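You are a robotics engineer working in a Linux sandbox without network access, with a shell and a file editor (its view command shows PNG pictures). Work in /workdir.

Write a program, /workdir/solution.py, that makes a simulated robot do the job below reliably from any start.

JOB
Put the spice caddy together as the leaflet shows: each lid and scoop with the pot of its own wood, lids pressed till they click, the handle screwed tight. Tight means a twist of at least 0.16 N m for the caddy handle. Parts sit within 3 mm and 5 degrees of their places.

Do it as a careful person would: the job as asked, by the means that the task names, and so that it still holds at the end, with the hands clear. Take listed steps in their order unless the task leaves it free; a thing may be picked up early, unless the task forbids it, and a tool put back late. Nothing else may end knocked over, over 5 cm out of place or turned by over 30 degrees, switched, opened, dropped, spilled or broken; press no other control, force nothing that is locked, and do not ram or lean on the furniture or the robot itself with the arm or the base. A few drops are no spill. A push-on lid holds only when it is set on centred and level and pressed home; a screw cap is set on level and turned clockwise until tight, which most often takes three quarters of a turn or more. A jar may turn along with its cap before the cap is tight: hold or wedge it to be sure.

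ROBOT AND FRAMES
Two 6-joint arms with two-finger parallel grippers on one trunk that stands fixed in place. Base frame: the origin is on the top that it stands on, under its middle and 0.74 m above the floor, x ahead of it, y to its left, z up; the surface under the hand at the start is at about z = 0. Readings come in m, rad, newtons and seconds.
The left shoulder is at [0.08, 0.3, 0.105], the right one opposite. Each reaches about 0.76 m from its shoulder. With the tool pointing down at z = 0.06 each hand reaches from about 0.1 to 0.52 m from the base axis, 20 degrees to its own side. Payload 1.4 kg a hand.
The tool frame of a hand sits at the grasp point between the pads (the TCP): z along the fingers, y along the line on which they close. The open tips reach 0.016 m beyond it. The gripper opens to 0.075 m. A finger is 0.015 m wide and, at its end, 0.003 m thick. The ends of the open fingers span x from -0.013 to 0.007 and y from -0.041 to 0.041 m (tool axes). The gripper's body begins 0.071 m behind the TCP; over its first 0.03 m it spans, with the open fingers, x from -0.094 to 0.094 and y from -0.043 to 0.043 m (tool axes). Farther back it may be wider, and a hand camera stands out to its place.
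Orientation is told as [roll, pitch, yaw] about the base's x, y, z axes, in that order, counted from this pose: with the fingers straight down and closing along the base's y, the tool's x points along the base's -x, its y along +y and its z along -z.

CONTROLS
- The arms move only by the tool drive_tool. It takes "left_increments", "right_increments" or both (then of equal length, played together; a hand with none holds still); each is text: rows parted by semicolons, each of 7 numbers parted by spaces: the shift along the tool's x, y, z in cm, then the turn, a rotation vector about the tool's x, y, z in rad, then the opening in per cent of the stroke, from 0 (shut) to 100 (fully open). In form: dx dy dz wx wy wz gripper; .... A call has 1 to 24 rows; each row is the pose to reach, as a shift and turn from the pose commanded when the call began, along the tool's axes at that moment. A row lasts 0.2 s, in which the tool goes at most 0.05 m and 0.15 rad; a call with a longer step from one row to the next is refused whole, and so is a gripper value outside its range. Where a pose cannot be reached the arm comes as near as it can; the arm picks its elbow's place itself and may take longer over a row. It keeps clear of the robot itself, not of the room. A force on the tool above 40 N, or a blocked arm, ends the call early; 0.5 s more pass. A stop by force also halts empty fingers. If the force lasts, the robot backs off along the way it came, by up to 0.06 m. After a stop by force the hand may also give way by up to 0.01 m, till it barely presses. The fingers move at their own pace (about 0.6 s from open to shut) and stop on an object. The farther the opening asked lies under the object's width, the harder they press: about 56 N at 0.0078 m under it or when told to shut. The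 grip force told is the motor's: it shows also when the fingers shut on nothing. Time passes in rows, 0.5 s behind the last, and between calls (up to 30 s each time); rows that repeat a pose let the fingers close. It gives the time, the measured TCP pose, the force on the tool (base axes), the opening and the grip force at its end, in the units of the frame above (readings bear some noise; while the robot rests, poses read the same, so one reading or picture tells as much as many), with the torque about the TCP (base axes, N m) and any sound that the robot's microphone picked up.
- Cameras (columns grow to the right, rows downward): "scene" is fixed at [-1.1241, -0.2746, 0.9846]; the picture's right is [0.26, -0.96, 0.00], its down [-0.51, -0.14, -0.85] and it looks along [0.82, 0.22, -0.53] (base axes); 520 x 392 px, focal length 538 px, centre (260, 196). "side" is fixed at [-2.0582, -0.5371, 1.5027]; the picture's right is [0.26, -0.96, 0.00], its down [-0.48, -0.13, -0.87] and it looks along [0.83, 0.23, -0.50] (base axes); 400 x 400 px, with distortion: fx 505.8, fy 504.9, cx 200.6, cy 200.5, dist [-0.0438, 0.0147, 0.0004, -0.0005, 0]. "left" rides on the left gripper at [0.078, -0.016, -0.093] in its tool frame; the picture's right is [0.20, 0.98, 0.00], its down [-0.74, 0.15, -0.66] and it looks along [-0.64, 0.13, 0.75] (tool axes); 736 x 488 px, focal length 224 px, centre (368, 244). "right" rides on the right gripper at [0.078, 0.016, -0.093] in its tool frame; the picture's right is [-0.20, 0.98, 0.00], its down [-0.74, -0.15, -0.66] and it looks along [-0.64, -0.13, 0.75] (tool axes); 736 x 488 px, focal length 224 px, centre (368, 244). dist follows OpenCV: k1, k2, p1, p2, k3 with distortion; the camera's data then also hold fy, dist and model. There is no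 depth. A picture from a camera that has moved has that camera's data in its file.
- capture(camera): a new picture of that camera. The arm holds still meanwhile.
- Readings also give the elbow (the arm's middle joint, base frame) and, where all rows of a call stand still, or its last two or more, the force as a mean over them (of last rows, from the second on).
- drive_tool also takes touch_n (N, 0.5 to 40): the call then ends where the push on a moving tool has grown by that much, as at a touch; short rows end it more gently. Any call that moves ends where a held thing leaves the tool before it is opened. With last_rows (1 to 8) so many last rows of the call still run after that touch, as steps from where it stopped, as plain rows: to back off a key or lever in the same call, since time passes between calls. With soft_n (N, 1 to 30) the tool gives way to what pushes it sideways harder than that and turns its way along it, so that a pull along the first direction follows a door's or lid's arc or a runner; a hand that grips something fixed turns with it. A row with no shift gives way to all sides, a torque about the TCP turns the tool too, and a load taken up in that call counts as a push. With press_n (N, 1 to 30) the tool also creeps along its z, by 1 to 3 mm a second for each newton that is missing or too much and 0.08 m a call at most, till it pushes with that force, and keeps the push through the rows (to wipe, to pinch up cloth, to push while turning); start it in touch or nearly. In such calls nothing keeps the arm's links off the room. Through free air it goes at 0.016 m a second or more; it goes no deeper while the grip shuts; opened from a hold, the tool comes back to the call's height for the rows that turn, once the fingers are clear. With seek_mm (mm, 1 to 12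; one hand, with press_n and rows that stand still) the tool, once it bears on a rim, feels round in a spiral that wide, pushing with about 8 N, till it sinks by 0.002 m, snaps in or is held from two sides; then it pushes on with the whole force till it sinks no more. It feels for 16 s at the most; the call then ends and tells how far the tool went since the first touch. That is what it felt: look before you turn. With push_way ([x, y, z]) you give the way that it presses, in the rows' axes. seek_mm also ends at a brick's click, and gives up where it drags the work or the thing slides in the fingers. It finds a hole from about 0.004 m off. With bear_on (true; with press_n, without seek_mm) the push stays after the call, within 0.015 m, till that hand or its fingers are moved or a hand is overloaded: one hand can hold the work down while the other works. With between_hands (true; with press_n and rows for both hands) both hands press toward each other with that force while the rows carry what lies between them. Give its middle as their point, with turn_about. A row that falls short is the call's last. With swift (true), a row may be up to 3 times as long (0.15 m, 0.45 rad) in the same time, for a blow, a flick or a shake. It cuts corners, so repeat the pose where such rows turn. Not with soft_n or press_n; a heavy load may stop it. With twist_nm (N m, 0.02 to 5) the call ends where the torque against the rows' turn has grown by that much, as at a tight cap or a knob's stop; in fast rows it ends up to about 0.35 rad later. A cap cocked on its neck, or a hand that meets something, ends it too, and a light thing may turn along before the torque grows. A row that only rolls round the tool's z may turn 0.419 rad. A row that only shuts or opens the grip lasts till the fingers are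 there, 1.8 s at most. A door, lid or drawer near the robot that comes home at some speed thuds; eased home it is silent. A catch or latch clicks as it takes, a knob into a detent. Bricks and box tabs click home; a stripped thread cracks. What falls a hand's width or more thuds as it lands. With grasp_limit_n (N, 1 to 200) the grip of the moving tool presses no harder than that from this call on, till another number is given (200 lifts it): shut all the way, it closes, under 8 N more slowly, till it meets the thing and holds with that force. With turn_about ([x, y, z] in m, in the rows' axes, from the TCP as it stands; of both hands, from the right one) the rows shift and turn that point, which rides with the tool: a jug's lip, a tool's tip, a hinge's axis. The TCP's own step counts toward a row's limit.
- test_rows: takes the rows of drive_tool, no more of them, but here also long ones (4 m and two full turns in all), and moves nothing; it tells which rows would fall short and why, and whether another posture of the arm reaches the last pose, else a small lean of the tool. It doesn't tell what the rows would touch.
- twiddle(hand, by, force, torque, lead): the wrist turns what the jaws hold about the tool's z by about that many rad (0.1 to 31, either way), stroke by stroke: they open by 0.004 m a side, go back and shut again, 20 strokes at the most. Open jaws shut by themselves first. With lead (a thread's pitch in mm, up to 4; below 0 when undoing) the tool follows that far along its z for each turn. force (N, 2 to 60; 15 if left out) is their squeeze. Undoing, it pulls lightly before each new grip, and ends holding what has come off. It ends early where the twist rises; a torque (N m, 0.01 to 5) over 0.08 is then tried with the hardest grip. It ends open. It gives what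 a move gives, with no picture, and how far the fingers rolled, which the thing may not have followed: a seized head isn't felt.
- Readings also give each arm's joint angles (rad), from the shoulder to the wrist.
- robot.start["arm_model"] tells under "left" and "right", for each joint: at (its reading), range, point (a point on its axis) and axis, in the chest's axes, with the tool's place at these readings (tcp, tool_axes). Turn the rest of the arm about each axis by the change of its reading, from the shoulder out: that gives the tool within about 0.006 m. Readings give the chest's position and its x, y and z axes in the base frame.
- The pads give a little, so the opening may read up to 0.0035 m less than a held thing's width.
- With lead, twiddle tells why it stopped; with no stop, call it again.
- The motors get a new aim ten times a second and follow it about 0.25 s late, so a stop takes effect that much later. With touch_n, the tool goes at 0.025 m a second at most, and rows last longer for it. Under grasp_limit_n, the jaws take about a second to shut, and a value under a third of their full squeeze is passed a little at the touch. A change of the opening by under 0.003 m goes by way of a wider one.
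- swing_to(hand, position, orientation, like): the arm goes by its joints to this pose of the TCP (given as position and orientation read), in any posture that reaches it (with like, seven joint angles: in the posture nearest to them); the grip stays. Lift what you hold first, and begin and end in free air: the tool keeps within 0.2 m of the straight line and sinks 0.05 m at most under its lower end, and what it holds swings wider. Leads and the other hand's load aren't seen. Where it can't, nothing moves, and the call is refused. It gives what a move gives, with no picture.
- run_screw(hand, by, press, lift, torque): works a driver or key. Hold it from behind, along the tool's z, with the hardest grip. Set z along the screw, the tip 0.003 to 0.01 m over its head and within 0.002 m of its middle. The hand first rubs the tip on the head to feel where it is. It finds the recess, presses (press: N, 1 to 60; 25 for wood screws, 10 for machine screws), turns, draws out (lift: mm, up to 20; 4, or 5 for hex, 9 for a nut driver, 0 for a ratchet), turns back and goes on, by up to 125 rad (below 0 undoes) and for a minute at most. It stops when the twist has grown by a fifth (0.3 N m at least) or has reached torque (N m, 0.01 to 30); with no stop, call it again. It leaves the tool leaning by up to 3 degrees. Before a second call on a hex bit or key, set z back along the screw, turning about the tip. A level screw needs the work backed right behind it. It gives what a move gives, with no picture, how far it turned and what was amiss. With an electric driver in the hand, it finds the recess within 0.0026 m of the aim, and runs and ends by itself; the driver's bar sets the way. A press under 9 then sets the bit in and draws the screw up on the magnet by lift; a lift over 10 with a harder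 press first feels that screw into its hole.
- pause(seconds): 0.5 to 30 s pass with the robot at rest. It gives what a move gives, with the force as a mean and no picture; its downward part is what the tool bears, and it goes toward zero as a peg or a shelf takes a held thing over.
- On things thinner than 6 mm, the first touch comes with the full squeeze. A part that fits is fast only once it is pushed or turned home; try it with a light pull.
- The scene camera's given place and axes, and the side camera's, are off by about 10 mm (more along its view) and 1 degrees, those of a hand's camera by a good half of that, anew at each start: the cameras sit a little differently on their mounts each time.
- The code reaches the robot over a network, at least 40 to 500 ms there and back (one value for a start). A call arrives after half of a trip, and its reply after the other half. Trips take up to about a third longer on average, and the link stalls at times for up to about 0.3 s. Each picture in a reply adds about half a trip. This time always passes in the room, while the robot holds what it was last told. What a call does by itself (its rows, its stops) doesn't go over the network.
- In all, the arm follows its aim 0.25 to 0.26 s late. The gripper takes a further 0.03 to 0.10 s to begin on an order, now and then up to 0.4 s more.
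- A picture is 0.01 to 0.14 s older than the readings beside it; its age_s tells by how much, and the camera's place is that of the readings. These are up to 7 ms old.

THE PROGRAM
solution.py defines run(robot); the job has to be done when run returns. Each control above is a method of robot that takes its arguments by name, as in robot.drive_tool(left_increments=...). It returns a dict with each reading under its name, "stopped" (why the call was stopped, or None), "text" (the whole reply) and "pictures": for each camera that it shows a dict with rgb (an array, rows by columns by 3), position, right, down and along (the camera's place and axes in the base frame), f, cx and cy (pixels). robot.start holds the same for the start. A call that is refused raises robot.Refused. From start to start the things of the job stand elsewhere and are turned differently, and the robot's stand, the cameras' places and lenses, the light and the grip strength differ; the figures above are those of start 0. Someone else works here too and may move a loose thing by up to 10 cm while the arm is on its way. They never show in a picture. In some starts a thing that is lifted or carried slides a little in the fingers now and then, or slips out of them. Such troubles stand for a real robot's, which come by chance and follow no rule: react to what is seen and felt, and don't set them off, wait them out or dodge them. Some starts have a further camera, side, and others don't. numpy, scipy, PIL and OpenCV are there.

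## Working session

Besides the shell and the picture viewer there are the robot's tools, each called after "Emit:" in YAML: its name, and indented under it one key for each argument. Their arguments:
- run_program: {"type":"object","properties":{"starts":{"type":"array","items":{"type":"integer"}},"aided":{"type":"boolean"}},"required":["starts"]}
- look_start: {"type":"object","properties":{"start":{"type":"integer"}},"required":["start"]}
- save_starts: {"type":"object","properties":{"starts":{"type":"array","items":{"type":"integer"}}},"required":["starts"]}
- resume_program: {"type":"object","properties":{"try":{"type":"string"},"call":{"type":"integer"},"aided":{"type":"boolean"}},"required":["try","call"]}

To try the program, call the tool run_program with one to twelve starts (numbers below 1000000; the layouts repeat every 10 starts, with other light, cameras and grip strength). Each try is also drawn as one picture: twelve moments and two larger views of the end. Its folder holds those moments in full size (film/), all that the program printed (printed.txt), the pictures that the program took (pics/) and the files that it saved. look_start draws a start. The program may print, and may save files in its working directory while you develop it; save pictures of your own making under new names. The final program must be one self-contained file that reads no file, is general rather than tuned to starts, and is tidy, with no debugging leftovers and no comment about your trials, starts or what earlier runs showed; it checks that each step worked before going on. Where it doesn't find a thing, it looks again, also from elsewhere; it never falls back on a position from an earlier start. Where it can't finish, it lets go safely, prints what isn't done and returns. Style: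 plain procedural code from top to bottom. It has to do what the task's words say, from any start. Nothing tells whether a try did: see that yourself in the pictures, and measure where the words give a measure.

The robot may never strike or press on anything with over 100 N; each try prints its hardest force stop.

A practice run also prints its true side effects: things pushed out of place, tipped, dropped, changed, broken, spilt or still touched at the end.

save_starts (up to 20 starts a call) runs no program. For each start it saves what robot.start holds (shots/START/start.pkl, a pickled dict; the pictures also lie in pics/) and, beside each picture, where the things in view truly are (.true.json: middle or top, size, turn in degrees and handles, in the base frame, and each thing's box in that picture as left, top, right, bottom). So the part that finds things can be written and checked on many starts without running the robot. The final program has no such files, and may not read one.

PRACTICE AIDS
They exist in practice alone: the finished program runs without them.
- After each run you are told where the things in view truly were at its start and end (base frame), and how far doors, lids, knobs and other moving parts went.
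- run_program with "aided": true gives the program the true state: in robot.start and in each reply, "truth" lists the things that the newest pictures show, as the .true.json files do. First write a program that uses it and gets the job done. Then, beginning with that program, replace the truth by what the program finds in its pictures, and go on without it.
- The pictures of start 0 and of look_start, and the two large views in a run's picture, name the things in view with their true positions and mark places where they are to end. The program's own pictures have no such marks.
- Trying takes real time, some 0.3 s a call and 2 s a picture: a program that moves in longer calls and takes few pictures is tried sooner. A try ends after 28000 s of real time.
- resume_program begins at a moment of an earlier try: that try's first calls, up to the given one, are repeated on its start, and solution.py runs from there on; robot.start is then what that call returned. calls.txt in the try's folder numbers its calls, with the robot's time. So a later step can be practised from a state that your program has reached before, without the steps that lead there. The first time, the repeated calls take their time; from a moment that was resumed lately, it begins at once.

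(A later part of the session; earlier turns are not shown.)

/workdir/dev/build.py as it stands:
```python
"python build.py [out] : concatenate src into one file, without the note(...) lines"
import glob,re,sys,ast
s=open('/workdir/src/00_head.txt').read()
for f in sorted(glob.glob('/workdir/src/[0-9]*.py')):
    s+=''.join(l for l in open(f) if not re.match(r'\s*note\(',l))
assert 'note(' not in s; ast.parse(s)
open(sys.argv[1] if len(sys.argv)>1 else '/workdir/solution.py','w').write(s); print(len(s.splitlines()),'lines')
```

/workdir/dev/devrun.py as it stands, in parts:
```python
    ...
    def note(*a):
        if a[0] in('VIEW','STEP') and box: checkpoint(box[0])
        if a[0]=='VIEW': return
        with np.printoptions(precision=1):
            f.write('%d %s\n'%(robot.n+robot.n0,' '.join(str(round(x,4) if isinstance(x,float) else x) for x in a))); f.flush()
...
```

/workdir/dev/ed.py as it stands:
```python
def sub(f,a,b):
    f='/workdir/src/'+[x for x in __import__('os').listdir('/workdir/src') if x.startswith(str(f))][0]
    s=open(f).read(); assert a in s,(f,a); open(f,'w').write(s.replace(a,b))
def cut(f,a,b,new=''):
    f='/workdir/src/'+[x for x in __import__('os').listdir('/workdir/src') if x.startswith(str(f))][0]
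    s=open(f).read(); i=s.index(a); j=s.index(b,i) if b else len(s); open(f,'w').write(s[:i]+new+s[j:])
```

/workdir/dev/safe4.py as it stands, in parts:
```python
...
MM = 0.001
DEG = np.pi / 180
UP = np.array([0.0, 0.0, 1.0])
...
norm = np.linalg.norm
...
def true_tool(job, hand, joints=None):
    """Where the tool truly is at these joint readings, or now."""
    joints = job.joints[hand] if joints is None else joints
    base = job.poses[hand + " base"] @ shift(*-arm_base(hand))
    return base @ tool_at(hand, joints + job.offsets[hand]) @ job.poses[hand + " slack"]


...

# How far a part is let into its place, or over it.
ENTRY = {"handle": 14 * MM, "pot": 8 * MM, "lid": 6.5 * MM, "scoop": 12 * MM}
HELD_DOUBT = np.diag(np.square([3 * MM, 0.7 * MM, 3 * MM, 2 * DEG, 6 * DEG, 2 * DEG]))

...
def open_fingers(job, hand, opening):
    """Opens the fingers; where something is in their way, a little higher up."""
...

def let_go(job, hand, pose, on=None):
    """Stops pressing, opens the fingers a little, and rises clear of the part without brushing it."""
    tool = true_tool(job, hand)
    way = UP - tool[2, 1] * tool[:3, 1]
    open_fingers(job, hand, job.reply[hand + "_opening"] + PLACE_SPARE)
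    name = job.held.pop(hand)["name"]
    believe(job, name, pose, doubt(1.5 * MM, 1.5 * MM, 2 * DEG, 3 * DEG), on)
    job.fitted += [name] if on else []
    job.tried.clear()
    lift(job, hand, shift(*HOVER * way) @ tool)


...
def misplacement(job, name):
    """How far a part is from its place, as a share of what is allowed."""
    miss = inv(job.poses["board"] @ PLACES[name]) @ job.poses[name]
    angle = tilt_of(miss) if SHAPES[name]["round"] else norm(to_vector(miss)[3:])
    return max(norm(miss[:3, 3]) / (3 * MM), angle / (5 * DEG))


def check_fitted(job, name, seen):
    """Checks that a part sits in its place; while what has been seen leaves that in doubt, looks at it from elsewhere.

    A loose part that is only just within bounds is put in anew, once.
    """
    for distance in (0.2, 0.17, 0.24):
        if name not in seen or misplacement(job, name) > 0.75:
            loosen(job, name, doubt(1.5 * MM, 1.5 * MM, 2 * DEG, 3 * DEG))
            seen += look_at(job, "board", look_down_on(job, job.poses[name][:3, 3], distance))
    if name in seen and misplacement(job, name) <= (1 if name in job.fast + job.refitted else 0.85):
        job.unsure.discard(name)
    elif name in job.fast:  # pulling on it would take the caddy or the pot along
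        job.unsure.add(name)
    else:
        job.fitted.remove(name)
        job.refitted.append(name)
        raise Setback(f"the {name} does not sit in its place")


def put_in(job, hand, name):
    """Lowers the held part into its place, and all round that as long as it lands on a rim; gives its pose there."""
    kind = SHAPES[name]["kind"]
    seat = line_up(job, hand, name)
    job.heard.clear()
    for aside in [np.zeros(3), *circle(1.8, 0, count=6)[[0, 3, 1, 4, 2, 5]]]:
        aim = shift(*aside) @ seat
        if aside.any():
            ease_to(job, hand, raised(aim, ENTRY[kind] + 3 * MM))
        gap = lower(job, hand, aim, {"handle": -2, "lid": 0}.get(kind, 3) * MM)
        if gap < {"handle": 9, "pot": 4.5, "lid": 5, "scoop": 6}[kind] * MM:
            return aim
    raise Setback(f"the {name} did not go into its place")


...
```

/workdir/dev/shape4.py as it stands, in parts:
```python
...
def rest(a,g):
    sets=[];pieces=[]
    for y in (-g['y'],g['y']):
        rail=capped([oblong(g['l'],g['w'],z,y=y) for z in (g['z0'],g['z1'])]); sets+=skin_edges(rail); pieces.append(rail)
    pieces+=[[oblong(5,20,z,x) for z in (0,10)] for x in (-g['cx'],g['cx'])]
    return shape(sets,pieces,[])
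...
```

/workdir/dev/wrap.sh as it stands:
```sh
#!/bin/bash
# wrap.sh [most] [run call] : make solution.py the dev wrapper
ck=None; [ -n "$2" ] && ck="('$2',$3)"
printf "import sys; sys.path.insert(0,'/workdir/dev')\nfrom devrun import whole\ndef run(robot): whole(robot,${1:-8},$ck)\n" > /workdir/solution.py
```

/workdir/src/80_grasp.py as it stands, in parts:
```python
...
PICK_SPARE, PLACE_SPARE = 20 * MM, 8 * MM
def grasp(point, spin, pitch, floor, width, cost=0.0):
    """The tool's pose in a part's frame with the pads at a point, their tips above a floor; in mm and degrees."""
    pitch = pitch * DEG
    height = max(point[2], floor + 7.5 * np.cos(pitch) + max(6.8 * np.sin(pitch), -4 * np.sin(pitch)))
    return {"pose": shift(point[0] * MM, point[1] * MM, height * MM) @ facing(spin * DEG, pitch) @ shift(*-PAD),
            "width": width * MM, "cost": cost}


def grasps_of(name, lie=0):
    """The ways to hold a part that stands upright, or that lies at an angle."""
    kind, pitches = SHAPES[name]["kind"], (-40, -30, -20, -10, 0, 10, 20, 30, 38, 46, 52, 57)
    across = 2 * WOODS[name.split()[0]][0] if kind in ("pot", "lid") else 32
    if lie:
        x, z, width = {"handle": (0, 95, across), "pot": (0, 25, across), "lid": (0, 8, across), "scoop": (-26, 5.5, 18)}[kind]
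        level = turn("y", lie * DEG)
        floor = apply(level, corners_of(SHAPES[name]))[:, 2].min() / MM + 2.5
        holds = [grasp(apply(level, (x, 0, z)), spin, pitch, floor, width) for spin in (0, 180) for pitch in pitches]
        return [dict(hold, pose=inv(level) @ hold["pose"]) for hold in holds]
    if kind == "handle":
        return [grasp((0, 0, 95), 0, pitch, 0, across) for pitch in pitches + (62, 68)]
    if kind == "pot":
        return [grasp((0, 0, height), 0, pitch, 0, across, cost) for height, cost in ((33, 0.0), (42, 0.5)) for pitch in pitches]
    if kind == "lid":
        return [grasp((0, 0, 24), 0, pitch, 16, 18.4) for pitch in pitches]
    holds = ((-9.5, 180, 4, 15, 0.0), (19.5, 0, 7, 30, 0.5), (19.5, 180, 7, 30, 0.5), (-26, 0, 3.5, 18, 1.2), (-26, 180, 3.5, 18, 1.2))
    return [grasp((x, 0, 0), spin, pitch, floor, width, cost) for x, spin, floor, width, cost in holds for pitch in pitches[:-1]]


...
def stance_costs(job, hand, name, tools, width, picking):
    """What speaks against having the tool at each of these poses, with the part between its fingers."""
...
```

```bash
cd /workdir; cat > dev/gr2.py <<'E'
import glob,re,numpy as np
num=lambda s:[float(x) for x in re.findall(r'-?\d+\.?\d*',s)]
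rows=[]
for f in sorted(glob.glob('/workdir/runs/03[0-9]*/notes.txt')+glob.glob('/workdir/runs/04[0-9]*/notes.txt')):
    L=open(f).read().splitlines(); plan=None
    for i,l in enumerate(L):
        if ' plan ' in l: plan=l.split()
        if ' at grasp ' in l and plan and plan[3]=='scoop' and plan[-1]=='0':
            g=int(plan[5]); a=num(l.split('grasp')[1]); m=num(L[i+1].split('miss')[1])
            nx=[x for x in L[i+1:i+14] if 'held wide' in x or 'SETBACK' in x]
            rows.append((g//11,[-40,-30,-20,-10,0,10,20,30,38,46,52][g%11],f.split('/')[-2][1:3]+f.split('/')[-2][-4:],plan[4][0],a[:3],m[:3],m[5],m[6],nx[0][:75].split(None,1)[1] if nx else ''))
for r in sorted(rows):
    if r[0]==0 or np.linalg.norm(r[5])>3 or 'SETB' in r[-1]: print(*r)
print([sum(r[0]==k for r in rows) for k in range(5)])
E
python dev/gr2.py
```

```text
0 -20 32t132 r [-0.2, 0.3, -0.2] [-0.2, 0.0, -0.3] 0.8 0.0158 held wide 0.88 98 [ 1.1  0.1  0.3 -0.9 -1.8 -0.2]
0 -20 32t137 l [-0.1, -0.8, 0.7] [-0.0, 0.1, 0.0] 0.2 0.0156 held wide 0.86 95 [-1.7  0.1  1.4  1.1 -1.2 -0.1]
0 -20 34t147 l [1.2, -0.2, 0.2] [-0.6, 0.2, -0.8] 1.2 0.0156 held wide 0.92 103 [ 0.3  0.1  0.5  0.1 -1.3 -0. ]
0 -20 36t143 l [-0.1, 0.1, -0.8] [-1.0, -0.1, -0.3] 2.7 0.0154 held wide 0.88 96 [ 0.4  0.2  0.6  2.6 -0.5 -0.2]
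0 -20 38t207 l [-1.0, 0.3, 1.6] [-0.6, -0.3, -0.0] 0.4 0.0155 held wide 0.86 97 [ 1.   0.5  0.6  1.2 -0.3  0.7]
0 -10 32t133 l [-0.1, -0.0, -0.4] [-0.1, 0.3, -0.8] 3.6 0.0149 held wide 0.91 100 [-0.6  1.   0.7  0.6  1.3  1.5]
0 -10 32t134 l [0.0, 0.0, 1.1] [-0.4, 0.3, -0.3] 0.4 0.0153 held wide 0.89 97 [-0.2  0.4  0.3  0.6  0.6  0.6]
0 -10 32t136 r [0.3, -0.4, 0.4] [0.4, 0.3, -1.1] 1.8 0.0157 held wide 0.9 102 [-1.1 -0.7  2.1 -0.6  5.5 -1.3]
0 -10 33t144 l [0.3, 0.6, -0.3] [-0.8, -0.2, 0.3] -0.7 0.0144 held wide 0.93 100 [-0.3  0.1  0.4  0.7  1.1  0. ]
0 -10 34t142 l [0.7, -1.4, 0.5] [0.1, 1.1, -1.5] 2.2 0.0153 held wide 0.89 104 [ 0.6 -0.3  0.2  2.3 -0.6 -0.9]
0 -10 34t142 l [0.9, -0.9, 1.0] [-0.2, 0.3, -1.2] 1.6 0.0154 held wide 0.94 107 [ 0.4 -0.1  0.8  1.9 -0.3  0.6]
0 -10 38t206 r [-0.6, -0.0, 0.2] [-0.4, -0.2, -0.5] 1.4 0.0155 held wide 0.91 100 [ 0.7 -0.7  1.9 -0.5 -1.3 -1.8]
0 0 30t124 l [0.7, 0.9, 1.8] [-0.1, -0.0, 0.1] -0.5 0.015 held wide 0.93 98 [-0.   0.1  0.2 -0.7  0.7  0.4]
0 0 32t130 r [-0.7, -0.3, -0.9] [-0.3, -0.2, -1.0] 1.8 0.015 held wide 0.89 97 [ 0.  -0.7  1.2 -2.4  0.1 -0. ]
0 0 32t131 l [0.7, -0.2, -0.5] [0.2, -0.1, -1.4] 2.7 0.0146 held wide 0.94 103 [ 0.5  0.3  0.2  2.1  0.5 -0.9]
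0 0 32t131 r [0.3, -1.1, -0.2] [-0.3, -0.1, -0.5] 1.2 0.0152 held wide 0.89 98 [ 1.4 -0.7  1.8  0.5  0.3 -2. ]
0 0 32t133 r [0.6, 0.2, 0.1] [0.2, 0.0, -0.3] 1.4 0.0152 held wide 0.86 96 [ 2.  -0.6  1.3 -0.4 -0.4 -1.3]
0 0 32t134 r [-0.7, 0.4, -0.8] [-0.1, -0.0, -0.0] 1.7 0.0148 held wide 0.97 104 [ 0.6 -0.   0.7 -1.4  0.1  0.4]
0 0 33t141 l [0.3, -0.4, 0.1] [-0.4, -0.3, -0.5] 1.2 0.0142 held wide 0.92 101 [ 0.2  0.1  0.7  1.9  0.5 -1. ]
0 0 33t141 r [-0.5, -0.4, -0.1] [-0.6, -0.1, -0.4] 2.6 0.0148 held wide 0.94 102 [ 0.2  0.   1.2 -1.3  0.3  0.5]
0 0 33t144 r [-0.1, -0.5, 0.5] [0.0, -0.0, -0.2] 1.1 0.0154 held wide 0.95 107 [-0.3  0.   0.6 -0.3  0.3 -0.5]
0 0 34t142 r [1.1, -0.5, 1.0] [1.3, 0.7, 0.7] 0.2 0.0146 held wide 0.94 99 [-2.2 -0.3  2.4 -1.2  0.8  0.1]
0 0 34t149 r [0.6, 0.5, 1.1] [-0.6, -0.1, -0.9] -0.6 0.0149 SETBACK the right arm was stopped: stopped in row 1 (right hand): the h
0 0 35t140 r [0.6, 0.1, -0.3] [-0.4, -0.0, -0.1] 1.4 0.0144 held wide 0.93 99 [-0.  -0.8  0.7 -1.6  0.2 -0.3]
0 0 35t151 l [0.2, -0.1, 0.3] [0.4, 0.2, -0.5] 1.9 0.0149 held wide 0.96 107 [ 0.9 -0.1  0.5  1.6 -0.  -1. ]
0 0 35t151 r [0.2, 0.1, 0.4] [-0.3, 0.1, -0.5] 1.2 0.0153 held wide 0.95 103 [ 1.6 -0.4  1.1 -1.3  0.3  0. ]
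0 0 36t143 r [-0.0, -0.1, -1.6] [-0.3, -0.2, -1.4] 2.5 0.0147 held wide 0.96 100 [ 0.3 -0.5  1.1 -1.1  0.1 -0.3]
0 0 38t200 r [-0.6, -0.2, -0.3] [-0.7, -0.4, -1.3] 2.1 0.0154 held wide 0.9 98 [ 1.3 -0.7  1.5 -2.1  0.6  0.2]
0 10 32t130 r [-0.0, -0.9, -0.3] [0.2, 0.7, -0.6] 2.1 0.0145 held wide 0.89 100 [ 1.8 -0.5  0.8 -0.6  0.2 -0.5]
0 10 32t133 l [-1.2, -0.2, 1.3] [0.2, 0.1, -0.2] 0.1 0.0152 held wide 0.89 100 [-0.4  0.2  0.3  1.1  0.  -0.6]
0 10 32t139 r [-0.0, 0.4, -0.1] [0.5, 0.0, -1.3] 1.7 0.0155 held wide 0.91 100 [ 1.7 -0.2  1.1 -1.1  0.5 -0.2]
0 10 34t149 r [-0.5, -0.1, 0.9] [-0.2, -0.3, -1.1] 1.9 0.0144 held wide 0.92 99 [-0.6 -0.4  0.1 -1.2  1.2  0.4]
0 10 35t140 r [0.0, 0.6, 1.3] [-0.2, 0.3, -0.0] -0.5 0.0152 held wide 0.92 105 [ 2.2 -0.4  0.7 -1.5 -0.2  0.5]
0 10 38t200 r [0.4, 0.7, -0.5] [-0.0, 0.1, -0.0] 0.4 0.0144 held wide 0.94 100 [ 1.4 -0.5  1.1 -1.  -0.2 -0.3]
0 20 34t145 l [-1.3, 0.0, -0.6] [-0.3, 0.5, -1.5] 0.5 0.0152 held wide 0.88 100 [ 0.5 -0.5  0.1  1.4  0.6 -1.6]
0 30 32t134 r [0.5, -0.9, 0.6] [-0.2, 0.7, -0.0] 1.8 0.0147 held wide 0.87 92 [-0.7 -0.6  0.5 -0.6  0.5 -1.8]
0 30 32t137 r [0.7, -0.1, -2.8] [2.3, 0.8, 2.9] 1.3 0.0118 held wide 0.8 85 [-1.8 -2.1  1.3 -7.9 -0.9  1.1]
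0 30 32t138 l [0.4, 0.1, 0.1] [0.0, 0.8, -0.3] 0.7 0.0147 held wide 0.85 87 [-1.   0.2  0.2  1.3  1.5  1.4]
0 30 33t144 r [-0.5, -0.1, -0.7] [-0.5, 0.0, -1.5] 2.8 0.0149 held wide 0.85 91 [ 0.   0.1  0.1 -0.8  0.5  0.4]
0 30 34t147 r [-0.1, 0.0, -3.3] [-0.0, -0.1, -0.4] 0.8 0.0131 held wide 0.89 89 [-1.1 -0.   1.1 -0.4  0.   0.5]
0 30 35t148 l [-0.9, 0.5, -1.5] [-0.0, 0.0, -0.5] 1.5 0.0147 held wide 0.88 95 [-1.1 -0.1  3.8 -0.6  0.9  0.9]
0 30 38t207 r [-0.3, 0.2, -2.9] [7.3, 3.9, 7.3] 6.3 0.0 SETBACK the fingers did not close on the walnut scoop as they should
0 30 38t208 l [-0.7, 0.7, -1.3] [-0.2, -4.2, 13.2] 1.3 0.0 SETBACK the fingers did not close on the walnut scoop as they should
0 30 38t208 r [-0.8, 0.0, -0.6] [0.0, 1.4, 3.4] 7.6 0.0121 held wide 0.67 73 [-5.8  1.3 -2.3  2.9  4.1  2.2]
2 10 35t148 l [1.0, 0.9, -1.5] [3.9, -0.6, -0.5] 5.2 0.0281 held wide 0.85 80 [-3.9 -1.6  4.   1.1 -0.5  4.4]
2 20 30t121 l [0.2, 0.1, -9.1] [-1.1, -0.2, -0.3] 0.2 0.0 SETBACK the fingers did not close on the walnut scoop as they should
[44, 63, 27, 0, 0]
```

```bash
cd /workdir/dev; cp -r ../src src_bak5; python - <<'E'
from ed import *
sub(90,'''def let_go(job, hand, pose, on=None):
    """Stops pressing, opens the fingers a little, and rises clear of the part without brushing it."""
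    tool = true_tool(job, hand)
    way = UP - tool[2, 1] * tool[:3, 1]
    open_fingers(job, hand, job.reply[hand + "_opening"] + PLACE_SPARE)
    name = job.held.pop(hand)["name"]
''','''def let_go(job, hand, pose, on=None):
    """Stops pressing, opens the fingers as far as there is room, and rises clear of the part without brushing it."""
    name, tool = job.held[hand]["name"], true_tool(job, hand)
    way = UP - tool[2, 1] * tool[:3, 1]
    widths = job.reply[hand + "_opening"] + np.array([0, 4, 8]) * MM
    costs = [stance_costs(job, hand, name, tool[None], width, False)[0] - 0.1 * width / MM for width in widths]
    note("spare", np.array(costs))
    open_fingers(job, hand, widths[np.argmin(costs)] + PLACE_SPARE)
    del job.held[hand]
''')
sub(95,'''{"handle": -2, "lid": 0}.get(kind, 3) * MM)
        if gap < {"handle": 9, "pot": 4.5, "lid": 5, "scoop": 6}[kind] * MM:''','''DEPTH[kind])
        if gap < MOST_GAP[kind]:''')
sub(90,'''# How far a part is let into its place, or over it.
ENTRY = {"handle": 14 * MM, "pot": 8 * MM, "lid": 6.5 * MM, "scoop": 12 * MM}
''','''# How far a part is let into its place or over it; how far below its seat it is aimed; how far above that it may come to rest.
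ENTRY = {"handle": 14 * MM, "pot": 8 * MM, "lid": 6.5 * MM, "scoop": 12 * MM}
DEPTH = {"handle": -2 * MM, "pot": 3 * MM, "lid": 0.0, "scoop": 0.5 * MM}
MOST_GAP = {"handle": 9 * MM, "pot": 4.5 * MM, "lid": 5 * MM, "scoop": 6 * MM}
''')
sub(95,'''    return max(norm(miss[:3, 3]) / (3 * MM), angle / (5 * DEG))''','''    return max(norm([*miss[:2, 3], max(miss[2, 3], 0)]) / (3 * MM), angle / (5 * DEG))''')
sub(95,"is put in anew, once.","is put in anew, twice at the most.")
sub(95,"misplacement(job, name) > 0.75:","misplacement(job, name) > 0.7:")
sub(95,'''    if name in seen and misplacement(job, name) <= (1 if name in job.fast + job.refitted else 0.85):
''','''    if name in seen and misplacement(job, name) <= (1 if name in job.fast or job.refitted.count(name) > 1 else 0.8):
''')
sub(80,'''    holds = ((-9.5, 180, 4, 15, 0.0), (19.5, 0, 7, 30, 0.5), (19.5, 180, 7, 30, 0.5), (-26, 0, 3.5, 18, 1.2), (-26, 180, 3.5, 18, 1.2))
    return [grasp((x, 0, 0), spin, pitch, floor, width, cost) for x, spin, floor, width, cost in holds for pitch in pitches[:-1]]
''','''    by_stem = [grasp((-9.5, 0, 0), 180, pitch, 3.5, 15, (pitch / 26) ** 4) for pitch in pitches[:-1]]  # slanted tips slide off it
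    return by_stem + [grasp((x, 0, 0), spin, pitch, floor, width, cost)
                      for x, floor, width, cost in ((19.5, 7, 30, 0.5), (-26, 3.5, 18, 1.2))
                      for spin in (0, 180) for pitch in pitches[:-1]]
''')
E
sed -i 's/(pitch \/ 26) \*\* 4/min(pitch \/ 26, 1.3) ** 4/' ../src/80_grasp.py; grep -n "by_stem" ../src/80_grasp.py; cat plan0.py | head -40
```

```text
34:    by_stem = [grasp((-9.5, 0, 0), 180, pitch, 3.5, 15, min(pitch / 26, 1.3) ** 4) for pitch in pitches[:-1]]  # slanted tips slide off it
35:    return by_stem + [grasp((x, 0, 0), spin, pitch, floor, width, cost)
from replay import *
import time
def mkjob(s):
    old=pickle.load(open(f'job{s}.pkl','rb')); job=new_job(type('R',(),{'start':shots(f'006_start{s}')[0]['state']}))
    for k in('poses','offsets','mounts','table','bare','reply'): setattr(job,k,getattr(old,k))
    job.poses={n:p for n,p in job.poses.items()}
    for h in SIDES: job.joints[h]=PARKED[h]; job.poses.setdefault(h+' base',shift(*arm_base(h))@BASE_ERROR); job.poses[h+' slack']=np.eye(4)
    return job
if __name__=='__main__':
  for s in map(int,sys.argv[1:]):
    job=mkjob(s); out=[]; t0=time.time()
    for n in PLACES:
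        goal=job.poses['board']@PLACES[n]; o=n[0]+n.split()[-1][:3]+':'
        for k in range(3):
            job.tried.clear()
            try: h,g,P=plan_move(job,n,goal)
            except Setback: o+='FAIL'; break
            G=g['pose']; o+='%s%d%s'%(h[0].upper(),round(np.arcsin(-G[2,0])/DEG),{.5:'b',1.2:'e'}.get(g['cost'],''))+'(%s)'%NOTES[-1].split()[-3]
            job.openings[h]=min(STROKE,g['width']+PICK_SPARE); q=joints_to_reach(job,h,drawn_up(stances(job,h,n,job.poses[n],[g],True)[0][0],HOVER))
            if find_route(job,h,PARKED[h],q) is None: o+='NOROUTE'
            if P is None: break
            o+='@%d,%d'%tuple(P[:2,3]*100)
            job.poses[n]=P; job.detours.append(n)
        job.poses[n]=goal; out.append(o)
    print(s,' '.join(out),round(time.time()-t0))
```

```bash
cd /workdir/dev; python - <<'E'
from ed import *
sub(80,'''    by_stem = [grasp((-9.5, 0, 0), 180, pitch, 3.5, 15, min(pitch / 26, 1.3) ** 4) for pitch in pitches[:-1]]  # slanted tips slide off it
''','''    # Slanted fingertips tend to slide off the stem.
    by_stem = [grasp((-9.5, 0, 0), 180, pitch, 4, 15, min(abs(pitch) / 26, 1.2) ** 4) for pitch in pitches[:-1]]
''')
E
cd ..; python dev/build.py; dev/wrap.sh 8
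```

```text
1990 lines
```

Emit:
run_program:
  starts: [210,211,212,213,214,215,216,217,218,219]
  aided: true

```text
start 210: the program ran to its end; ended at 1048 s after 521 calls; force stops 0; side effects: none; picture: runs/039_start210/film.png
truly, at the start (base frame, m): caddy board middle [0.321, 0.187, 0.017], turned 35.0 degrees; ash spice pot middle [0.747, 0.225, 0.025], turned 57.0 degrees; ash spice scoop middle [0.139, -0.11, 0.021], turned 76.0 degrees; cherry spice pot middle [0.604, 0.258, 0.025], turned 50.0 degrees; cherry spice scoop middle [0.134, 0.094, 0.007], turned 5.0 degrees; walnut spice pot middle [0.513, 0.339, 0.025], turned -159.0 degrees; walnut spice scoop middle [0.248, -0.056, 0.014], turned -103.0 degrees; ash pot lid middle [0.301, -0.2, 0.016], turned -40.0 degrees; cherry pot lid middle [0.492, 0.119, 0.016], turned -145.0 degrees; walnut pot lid middle [-0.037, -0.131, 0.016], turned 59.0 degrees; caddy handle middle [0.778, 0.316, 0.056], turned 139.0 degrees; scoop rest middle [0.187, -0.065, 0.007], turned -131.0 degrees; leaflet middle [0.571, -0.075, 0.133], turned -134.0 degrees
truly, at the end (base frame, m): caddy board middle [0.32, 0.187, 0.017], turned 35.0 degrees; ash spice pot middle [0.228, 0.179, 0.036], turned -25.0 degrees; ash spice scoop middle [0.288, 0.094, 0.024], turned 36.0 degrees; cherry spice pot middle [0.293, 0.225, 0.036], turned 11.0 degrees; cherry spice scoop middle [0.354, 0.14, 0.024], turned 36.0 degrees; walnut spice pot middle [0.358, 0.271, 0.036], turned -169.0 degrees; walnut spice scoop middle [0.42, 0.186, 0.024], turned 35.0 degrees; ash pot lid middle [0.228, 0.179, 0.071], turned 20.0 degrees; cherry pot lid middle [0.293, 0.225, 0.071], turned 170.0 degrees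; walnut pot lid middle [0.358, 0.271, 0.071], turned -62.0 degrees; caddy handle middle [0.324, 0.181, 0.076], turned 130.0 degrees; scoop rest middle [0.187, -0.065, 0.007], turned -130.0 degrees; oiled scoop middle [-0.143, -0.413, 0.024], turned -45.0 degrees
The caddy is put together.

start 211: the program ran to its end; ended at 889 s after 535 calls; force stops 0; side effects: none; picture: runs/039_start211/film.png
truly, at the start (base frame, m): caddy board middle [0.357, 0.199, 0.017], turned -91.0 degrees; ash spice pot middle [0.333, 0.426, 0.025], turned 156.0 degrees; ash spice scoop middle [0.17, -0.025, 0.007], turned -119.0 degrees; cherry spice pot middle [0.16, 0.487, 0.025], turned -161.0 degrees; cherry spice scoop middle [0.285, -0.256, 0.007], turned 140.0 degrees; walnut spice pot middle [0.215, 0.631, 0.025], turned 115.0 degrees; walnut spice scoop middle [0.223, 0.132, 0.007], turned 122.0 degrees; ash pot lid middle [0.564, -0.063, 0.016], turned -101.0 degrees; cherry pot lid middle [0.384, 0.013, 0.016], turned 116.0 degrees; walnut pot lid middle [0.488, -0.27, 0.016], turned -142.0 degrees; caddy handle middle [0.385, 0.544, 0.056], turned -165.0 degrees; leaflet middle [0.571, 0.304, 0.133], turned -92.0 degrees; oiled scoop middle [0.341, -0.543, 0.024], turned 0.0 degrees; scoop rest middle [0.266, -0.08, 0.007], turned -90.0 degrees; oiled spoon middle [0.158, -0.531, 0.02], turned 0.0 degrees; oiled scoop middle [0.341, -0.634, 0.024], turned 0.0 degrees
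truly, at the end (base frame, m): caddy board middle [0.358, 0.199, 0.017], turned -91.0 degrees; ash spice pot middle [0.406, 0.278, 0.036], turned 105.0 degrees; ash spice scoop middle [0.302, 0.279, 0.024], turned -91.0 degrees; cherry spice pot middle [0.404, 0.199, 0.036], turned -177.0 degrees; cherry spice scoop middle [0.301, 0.201, 0.024], turned -90.0 degrees; walnut spice pot middle [0.403, 0.118, 0.036], turned 25.0 degrees; walnut spice scoop middle [0.299, 0.12, 0.024], turned -91.0 degrees; ash pot lid middle [0.406, 0.278, 0.071], turned -72.0 degrees; cherry pot lid middle [0.404, 0.199, 0.071], turned -168.0 degrees; walnut pot lid middle [0.403, 0.118, 0.071], turned -93.0 degrees; caddy handle middle [0.35, 0.2, 0.076], turned 136.0 degrees; oiled spoon middle [0.158, -0.531, 0.02], turned 0.0 degrees; oiled scoop middle [0.341, -0.543, 0.024], turned 0.0 degrees; oiled spoon middle [0.158, -0.6, 0.02], turned 0.0 degrees; oiled spoon rest middle [0.162, -0.635, 0.007], turned -90.0 degrees; scoop rest middle [0.266, -0.08, 0.007], turned -90.0 degrees
Trying again: the walnut lid did not go into its place.
Trying again: the walnut lid did not go into its place.
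Trying again: the ash scoop is not where it was.
Trying again: the cherry scoop does not sit in its place.
The caddy is put together.

start 212: the program ran to its end; ended at 848 s after 519 calls; force stops 0; side effects: none; picture: runs/039_start212/film.png
truly, at the start (base frame, m): caddy board middle [0.253, 0.122, 0.017], turned 153.0 degrees; ash spice pot middle [0.352, 0.512, 0.025], turned -99.0 degrees; ash spice scoop middle [0.185, -0.263, 0.007], turned 20.0 degrees; cherry spice pot middle [0.316, 0.341, 0.025], turned 3.0 degrees; cherry spice scoop middle [0.175, -0.204, 0.007], turned -178.0 degrees; walnut spice pot middle [0.452, 0.354, 0.025], turned -175.0 degrees; walnut spice scoop middle [0.492, -0.306, 0.007], turned -71.0 degrees; ash pot lid middle [0.348, -0.342, 0.016], turned 21.0 degrees; cherry pot lid middle [0.454, -0.044, 0.016], turned -133.0 degrees; walnut pot lid middle [0.447, -0.171, 0.016], turned 19.0 degrees; caddy handle middle [0.262, 0.48, 0.056], turned 7.0 degrees; scoop rest middle [0.293, -0.158, 0.007], turned -115.0 degrees; leaflet middle [0.611, 0.113, 0.133], turned -89.0 degrees; oiled scoop middle [0.341, -0.643, 0.024], turned 0.0 degrees; oiled spoon middle [0.158, -0.631, 0.02], turned 0.0 degrees
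truly, at the end (base frame, m): caddy board middle [0.254, 0.115, 0.017], turned 150.0 degrees; ash spice pot middle [0.3, 0.034, 0.036], turned 179.0 degrees; ash spice scoop middle [0.353, 0.125, 0.024], turned 150.0 degrees; cherry spice pot middle [0.231, 0.075, 0.036], turned -73.0 degrees; cherry spice scoop middle [0.283, 0.165, 0.024], turned 150.0 degrees; walnut spice pot middle [0.162, 0.115, 0.036], turned 123.0 degrees; walnut spice scoop middle [0.215, 0.203, 0.024], turned 151.0 degrees; ash pot lid middle [0.3, 0.034, 0.071], turned 96.0 degrees; cherry pot lid middle [0.231, 0.075, 0.071], turned -103.0 degrees; walnut pot lid middle [0.162, 0.115, 0.071], turned 78.0 degrees; caddy handle middle [0.258, 0.121, 0.076], turned -65.0 degrees; scoop rest middle [0.293, -0.158, 0.007], turned -115.0 degrees; oiled spoon middle [0.158, -0.631, 0.02], turned 0.0 degrees; oiled scoop middle [0.341, -0.643, 0.024], turned 0.0 degrees; oiled spoon middle [0.158, -0.7, 0.02], turned 0.0 degrees; oiled spoon rest middle [0.162, -0.735, 0.007], turned -90.0 degrees
Trying again: the ash pot is not where it was.
Trying again: the walnut scoop did not go into its place.
The caddy is put together.

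start 213: the program ran to its end; ended at 956 s after 516 calls; force stops 0; side effects: none; picture: runs/039_start213/film.png
truly, at the start (base frame, m): caddy board middle [0.458, 0.194, 0.017], turned -68.0 degrees; ash spice pot middle [0.677, 0.343, 0.025], turned -96.0 degrees; ash spice scoop middle [0.222, -0.102, 0.007], turned 117.0 degrees; cherry spice pot middle [0.728, 0.218, 0.025], turned 29.0 degrees; cherry spice scoop middle [0.344, -0.03, 0.007], turned -28.0 degrees; walnut spice pot middle [0.473, 0.446, 0.025], turned 28.0 degrees; walnut spice scoop middle [0.248, 0.136, 0.007], turned -7.0 degrees; ash pot lid middle [-0.001, -0.125, 0.016], turned -52.0 degrees; cherry pot lid middle [0.098, 0.091, 0.016], turned -71.0 degrees; walnut pot lid middle [0.256, -0.188, 0.016], turned 132.0 degrees; caddy handle middle [0.591, 0.485, 0.056], turned -29.0 degrees; scoop rest middle [0.131, -0.032, 0.007], turned -135.0 degrees; leaflet middle [0.596, -0.038, 0.133], turned -135.0 degrees
truly, at the end (base frame, m): caddy board middle [0.459, 0.193, 0.017], turned -68.0 degrees; ash spice pot middle [0.472, 0.284, 0.036], turned -103.0 degrees; ash spice scoop middle [0.376, 0.246, 0.024], turned -67.0 degrees; cherry spice pot middle [0.502, 0.21, 0.036], turned 50.0 degrees; cherry spice scoop middle [0.406, 0.173, 0.024], turned -67.0 degrees; walnut spice pot middle [0.532, 0.136, 0.036], turned 4.0 degrees; walnut spice scoop middle [0.435, 0.098, 0.024], turned -68.0 degrees; ash pot lid middle [0.472, 0.284, 0.071], turned 55.0 degrees; cherry pot lid middle [0.502, 0.21, 0.071], turned 34.0 degrees; walnut pot lid middle [0.532, 0.136, 0.071], turned -169.0 degrees; caddy handle middle [0.452, 0.19, 0.076], turned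 -68.0 degrees; scoop rest middle [0.131, -0.032, 0.007], turned -135.0 degrees; oiled scoop middle [-0.143, -0.413, 0.024], turned -45.0 degrees
Trying again: the cherry pot is not to be seen in the fingers.
Trying again: the cherry pot is not to be seen in the fingers.
Trying again: the cherry pot is not to be seen in the fingers.
Trying again: the cherry pot is not to be seen in the fingers.
The caddy is put together.

start 214: the program ran to its end; ended at 888 s after 467 calls; force stops 0; side effects: none; picture: runs/039_start214/film.png
truly, at the start (base frame, m): caddy board middle [0.378, 0.251, 0.017], turned -88.0 degrees; ash spice pot middle [0.379, 0.466, 0.025], turned 27.0 degrees; ash spice scoop middle [0.455, -0.253, 0.007], turned 118.0 degrees; cherry spice pot middle [0.529, 0.523, 0.025], turned -146.0 degrees; cherry spice scoop middle [0.213, 0.116, 0.007], turned 179.0 degrees; walnut spice pot middle [0.216, 0.24, 0.025], turned -170.0 degrees; walnut spice scoop middle [0.359, -0.176, 0.007], turned -99.0 degrees; ash pot lid middle [0.44, -0.147, 0.016], turned 146.0 degrees; cherry pot lid middle [0.424, 0.003, 0.016], turned -40.0 degrees; walnut pot lid middle [0.075, -0.082, 0.016], turned -30.0 degrees; caddy handle middle [0.254, 0.432, 0.056], turned 166.0 degrees; oiled scoop middle [0.341, -0.543, 0.024], turned 0.0 degrees; scoop rest middle [0.266, -0.08, 0.007], turned -90.0 degrees; oiled spoon middle [0.158, -0.531, 0.02], turned 0.0 degrees; oiled scoop middle [0.341, -0.634, 0.024], turned 0.0 degrees; oiled scoop rest middle [0.336, -0.635, 0.007], turned -90.0 degrees
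truly, at the end (base frame, m): caddy board middle [0.378, 0.253, 0.017], turned -89.0 degrees; ash spice pot middle [0.423, 0.334, 0.036], turned -48.0 degrees; ash spice scoop middle [0.32, 0.331, 0.024], turned -89.0 degrees; cherry spice pot middle [0.424, 0.254, 0.036], turned -115.0 degrees; cherry spice scoop middle [0.32, 0.252, 0.024], turned -89.0 degrees; walnut spice pot middle [0.425, 0.174, 0.036], turned -140.0 degrees; walnut spice scoop middle [0.321, 0.173, 0.024], turned -90.0 degrees; ash pot lid middle [0.423, 0.334, 0.071], turned -155.0 degrees; cherry pot lid middle [0.424, 0.254, 0.071], turned 35.0 degrees; walnut pot lid middle [0.425, 0.174, 0.071], turned -59.0 degrees; caddy handle middle [0.37, 0.253, 0.076], turned 124.0 degrees; oiled spoon middle [0.158, -0.531, 0.02], turned 0.0 degrees; oiled scoop middle [0.341, -0.543, 0.024], turned 0.0 degrees; oiled spoon middle [0.158, -0.6, 0.02], turned 0.0 degrees; scoop rest middle [0.266, -0.08, 0.007], turned -90.0 degrees; oiled spoon rest middle [0.162, -0.635, 0.007], turned -90.0 degrees
The caddy is put together.

start 215: the program ran to its end; ended at 726 s after 440 calls; force stops 0; side effects: none; picture: runs/039_start215/film.png
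truly, at the start (base frame, m): caddy board middle [0.383, 0.206, 0.017], turned 102.0 degrees; ash spice pot middle [0.283, 0.549, 0.025], turned 169.0 degrees; ash spice scoop middle [0.416, -0.243, 0.007], turned -36.0 degrees; cherry spice pot middle [0.217, 0.422, 0.025], turned 103.0 degrees; cherry spice scoop middle [0.277, 0.016, 0.007], turned -167.0 degrees; walnut spice pot middle [0.506, 0.478, 0.025], turned -23.0 degrees; walnut spice scoop middle [0.197, -0.221, 0.007], turned 80.0 degrees; ash pot lid middle [0.162, -0.012, 0.016], turned -130.0 degrees; cherry pot lid middle [0.431, 0.002, 0.016], turned 93.0 degrees; walnut pot lid middle [0.423, -0.099, 0.016], turned 11.0 degrees; caddy handle middle [0.228, 0.314, 0.056], turned 77.0 degrees; scoop rest middle [0.321, -0.111, 0.007], turned -89.0 degrees; oiled scoop middle [0.341, -0.543, 0.024], turned 0.0 degrees; oiled spoon middle [0.158, -0.531, 0.02], turned 0.0 degrees; oiled scoop middle [0.341, -0.634, 0.024], turned 0.0 degrees; oiled scoop rest middle [0.336, -0.635, 0.007], turned -90.0 degrees
truly, at the end (base frame, m): caddy board middle [0.383, 0.205, 0.017], turned 101.0 degrees; ash spice pot middle [0.353, 0.117, 0.036], turned 32.0 degrees; ash spice scoop middle [0.454, 0.138, 0.024], turned 101.0 degrees; cherry spice pot middle [0.337, 0.196, 0.036], turned -51.0 degrees; cherry spice scoop middle [0.44, 0.217, 0.024], turned 102.0 degrees; walnut spice pot middle [0.322, 0.274, 0.036], turned -12.0 degrees; walnut spice scoop middle [0.423, 0.296, 0.024], turned 102.0 degrees; ash pot lid middle [0.353, 0.117, 0.071], turned -84.0 degrees; cherry pot lid middle [0.337, 0.196, 0.071], turned 137.0 degrees; walnut pot lid middle [0.322, 0.274, 0.071], turned 56.0 degrees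; caddy handle middle [0.391, 0.206, 0.076], turned 14.0 degrees; oiled spoon middle [0.158, -0.531, 0.02], turned 0.0 degrees; oiled scoop middle [0.341, -0.543, 0.024], turned 0.0 degrees; oiled spoon middle [0.158, -0.6, 0.02], turned 0.0 degrees; scoop rest middle [0.321, -0.111, 0.007], turned -89.0 degrees; oiled spoon rest middle [0.162, -0.635, 0.007], turned -90.0 degrees
The caddy is put together.

start 216: the program ran to its end; ended at 799 s after 453 calls; force stops 0; side effects: none; picture: runs/039_start216/film.png
truly, at the start (base frame, m): caddy board middle [0.266, 0.211, 0.017], turned -21.0 degrees; ash spice pot middle [0.307, 0.491, 0.025], turned 151.0 degrees; ash spice scoop middle [0.12, -0.046, 0.007], turned -8.0 degrees; cherry spice pot middle [0.398, 0.544, 0.025], turned -101.0 degrees; cherry spice scoop middle [0.142, -0.127, 0.007], turned -164.0 degrees; walnut spice pot middle [0.277, 0.393, 0.025], turned -106.0 degrees; walnut spice scoop middle [0.195, 0.023, 0.007], turned 48.0 degrees; ash pot lid middle [0.335, -0.315, 0.016], turned -18.0 degrees; cherry pot lid middle [0.358, -0.152, 0.016], turned -47.0 degrees; walnut pot lid middle [0.475, -0.152, 0.016], turned 1.0 degrees; caddy handle middle [0.164, 0.492, 0.056], turned -53.0 degrees; leaflet middle [0.531, 0.139, 0.133], turned -89.0 degrees; scoop rest middle [0.226, -0.11, 0.007], turned -85.0 degrees; oiled scoop middle [0.291, -0.593, 0.024], turned 0.0 degrees; oiled spoon middle [0.108, -0.581, 0.02], turned 0.0 degrees; oiled scoop middle [0.291, -0.684, 0.024], turned 0.0 degrees
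truly, at the end (base frame, m): caddy board middle [0.266, 0.212, 0.017], turned -22.0 degrees; ash spice pot middle [0.209, 0.285, 0.036], turned 160.0 degrees; ash spice scoop middle [0.17, 0.188, 0.024], turned -22.0 degrees; cherry spice pot middle [0.284, 0.256, 0.036], turned 72.0 degrees; cherry spice scoop middle [0.246, 0.161, 0.024], turned -21.0 degrees; walnut spice pot middle [0.358, 0.226, 0.036], turned -142.0 degrees; walnut spice scoop middle [0.32, 0.131, 0.024], turned -19.0 degrees; ash pot lid middle [0.209, 0.285, 0.071], turned 117.0 degrees; cherry pot lid middle [0.284, 0.256, 0.071], turned -62.0 degrees; walnut pot lid middle [0.358, 0.226, 0.071], turned 75.0 degrees; caddy handle middle [0.264, 0.205, 0.076], turned -132.0 degrees; oiled scoop middle [0.291, -0.593, 0.024], turned 0.0 degrees; oiled spoon middle [0.108, -0.581, 0.02], turned 0.0 degrees; scoop rest middle [0.226, -0.11, 0.007], turned -85.0 degrees; oiled spoon middle [0.108, -0.65, 0.02], turned 0.0 degrees; oiled scoop middle [0.291, -0.684, 0.024], turned 0.0 degrees
The caddy is put together.

start 217: the program ran to its end; ended at 874 s after 468 calls; force stops 0; side effects: none; picture: runs/039_start217/film.png
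truly, at the start (base frame, m): caddy board middle [0.332, 0.231, 0.017], turned -93.0 degrees; ash spice pot middle [0.352, 0.689, 0.025], turned 32.0 degrees; ash spice scoop middle [0.493, -0.194, 0.007], turned -43.0 degrees; cherry spice pot middle [0.454, 0.43, 0.025], turned 52.0 degrees; cherry spice scoop middle [0.186, 0.035, 0.007], turned -180.0 degrees; walnut spice pot middle [0.261, 0.423, 0.025], turned -1.0 degrees; walnut spice scoop middle [0.197, -0.181, 0.007], turned -165.0 degrees; ash pot lid middle [0.572, -0.058, 0.016], turned -165.0 degrees; cherry pot lid middle [0.189, 0.098, 0.016], turned 176.0 degrees; walnut pot lid middle [0.378, 0.027, 0.016], turned -66.0 degrees; caddy handle middle [0.162, 0.234, 0.056], turned 94.0 degrees; leaflet middle [0.607, 0.248, 0.133], turned -91.0 degrees; oiled scoop middle [0.341, -0.543, 0.024], turned 0.0 degrees; scoop rest middle [0.266, -0.08, 0.007], turned -90.0 degrees; oiled spoon middle [0.158, -0.531, 0.02], turned 0.0 degrees; oiled scoop middle [0.341, -0.634, 0.024], turned 0.0 degrees
truly, at the end (base frame, m): caddy board middle [0.332, 0.232, 0.017], turned -93.0 degrees; ash spice pot middle [0.383, 0.308, 0.036], turned -16.0 degrees; ash spice scoop middle [0.279, 0.315, 0.024], turned -93.0 degrees; cherry spice pot middle [0.379, 0.229, 0.036], turned -176.0 degrees; cherry spice scoop middle [0.276, 0.234, 0.024], turned -93.0 degrees; walnut spice pot middle [0.374, 0.15, 0.036], turned -66.0 degrees; walnut spice scoop middle [0.269, 0.155, 0.024], turned -93.0 degrees; ash pot lid middle [0.383, 0.308, 0.071], turned -28.0 degrees; cherry pot lid middle [0.379, 0.229, 0.071], turned -94.0 degrees; walnut pot lid middle [0.374, 0.15, 0.071], turned -50.0 degrees; caddy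 handle middle [0.325, 0.232, 0.076], turned 77.0 degrees; oiled spoon middle [0.158, -0.531, 0.02], turned 0.0 degrees; oiled scoop middle [0.341, -0.543, 0.024], turned 0.0 degrees; oiled spoon middle [0.158, -0.6, 0.02], turned 0.0 degrees; oiled spoon rest middle [0.162, -0.635, 0.007], turned -90.0 degrees; oiled scoop middle [0.341, -0.634, 0.024], turned 0.0 degrees
Trying again: the ash pot is not where it was.
The caddy is put together.

start 218: the program ran to its end; ended at 782 s after 453 calls; force stops 0; side effects: none; picture: runs/039_start218/film.png
truly, at the start (base frame, m): caddy board middle [0.392, 0.144, 0.017], turned -142.0 degrees; ash spice pot middle [0.679, 0.351, 0.025], turned -57.0 degrees; ash spice scoop middle [0.319, -0.067, 0.007], turned 55.0 degrees; cherry spice pot middle [0.39, 0.386, 0.025], turned 97.0 degrees; cherry spice scoop middle [0.26, -0.212, 0.007], turned 39.0 degrees; walnut spice pot middle [0.573, 0.259, 0.025], turned 167.0 degrees; walnut spice scoop middle [0.092, -0.112, 0.017], turned 153.0 degrees; ash pot lid middle [0.039, 0.144, 0.016], turned -108.0 degrees; cherry pot lid middle [0.228, -0.09, 0.016], turned -136.0 degrees; walnut pot lid middle [0.263, 0.259, 0.016], turned -83.0 degrees; caddy handle middle [0.518, 0.5, 0.056], turned -124.0 degrees; scoop rest middle [0.12, -0.055, 0.007], turned -150.0 degrees; leaflet middle [0.547, -0.066, 0.133], turned -129.0 degrees
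truly, at the end (base frame, m): caddy board middle [0.394, 0.141, 0.017], turned -142.0 degrees; ash spice pot middle [0.485, 0.153, 0.036], turned -125.0 degrees; ash spice scoop middle [0.421, 0.235, 0.024], turned -141.0 degrees; cherry spice pot middle [0.423, 0.104, 0.036], turned 44.0 degrees; cherry spice scoop middle [0.359, 0.187, 0.024], turned -142.0 degrees; walnut spice pot middle [0.359, 0.055, 0.036], turned 130.0 degrees; walnut spice scoop middle [0.294, 0.138, 0.024], turned -142.0 degrees; ash pot lid middle [0.485, 0.153, 0.071], turned -108.0 degrees; cherry pot lid middle [0.423, 0.104, 0.071], turned -91.0 degrees; walnut pot lid middle [0.359, 0.055, 0.071], turned -99.0 degrees; caddy handle middle [0.389, 0.147, 0.076], turned -161.0 degrees; scoop rest middle [0.12, -0.055, 0.007], turned -150.0 degrees; oiled scoop middle [-0.143, -0.413, 0.024], turned -45.0 degrees; leaflet middle [0.547, -0.066, 0.133], turned -129.0 degrees
The caddy is put together.

start 219: the program ran to its end; ended at 854 s after 469 calls; force stops 0; side effects: none; picture: runs/039_start219/film.png
truly, at the start (base frame, m): caddy board middle [0.239, 0.179, 0.017], turned 94.0 degrees; ash spice pot middle [0.221, 0.443, 0.025], turned 81.0 degrees; ash spice scoop middle [0.423, -0.329, 0.007], turned -162.0 degrees; cherry spice pot middle [0.548, 0.397, 0.025], turned -94.0 degrees; cherry spice scoop middle [0.312, -0.328, 0.007], turned 12.0 degrees; walnut spice pot middle [0.419, 0.33, 0.025], turned -78.0 degrees; walnut spice scoop middle [0.186, -0.15, 0.007], turned 18.0 degrees; ash pot lid middle [0.156, -0.033, 0.016], turned 167.0 degrees; cherry pot lid middle [0.414, 0.082, 0.016], turned 12.0 degrees; walnut pot lid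 middle [0.337, -0.129, 0.016], turned 95.0 degrees; caddy handle middle [0.492, 0.473, 0.056], turned 19.0 degrees; scoop rest middle [0.266, -0.18, 0.007], turned -90.0 degrees; oiled scoop middle [0.341, -0.643, 0.024], turned 0.0 degrees; oiled spoon middle [0.158, -0.631, 0.02], turned 0.0 degrees; leaflet middle [0.6, 0.079, 0.133], turned -92.0 degrees
truly, at the end (base frame, m): caddy board middle [0.238, 0.179, 0.017], turned 93.0 degrees; ash spice pot middle [0.196, 0.097, 0.036], turned -21.0 degrees; ash spice scoop middle [0.299, 0.103, 0.024], turned 94.0 degrees; cherry spice pot middle [0.192, 0.177, 0.036], turned -107.0 degrees; cherry spice scoop middle [0.296, 0.181, 0.024], turned 93.0 degrees; walnut spice pot middle [0.187, 0.256, 0.036], turned 30.0 degrees; walnut spice scoop middle [0.291, 0.261, 0.024], turned 92.0 degrees; ash pot lid middle [0.196, 0.097, 0.071], turned -177.0 degrees; cherry pot lid middle [0.192, 0.177, 0.071], turned 42.0 degrees; walnut pot lid middle [0.187, 0.256, 0.071], turned 140.0 degrees; caddy handle middle [0.245, 0.179, 0.076], turned -38.0 degrees; scoop rest middle [0.266, -0.18, 0.007], turned -90.0 degrees; oiled spoon middle [0.158, -0.631, 0.02], turned 0.0 degrees; oiled scoop middle [0.341, -0.643, 0.024], turned 0.0 degrees; oiled spoon middle [0.158, -0.7, 0.02], turned 0.0 degrees; oiled spoon rest middle [0.162, -0.735, 0.007], turned -90.0 degrees
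Trying again: the cherry scoop cannot be put down as it is held.
Trying again: the cherry scoop cannot be put down as it is held.
The caddy is put together.
```

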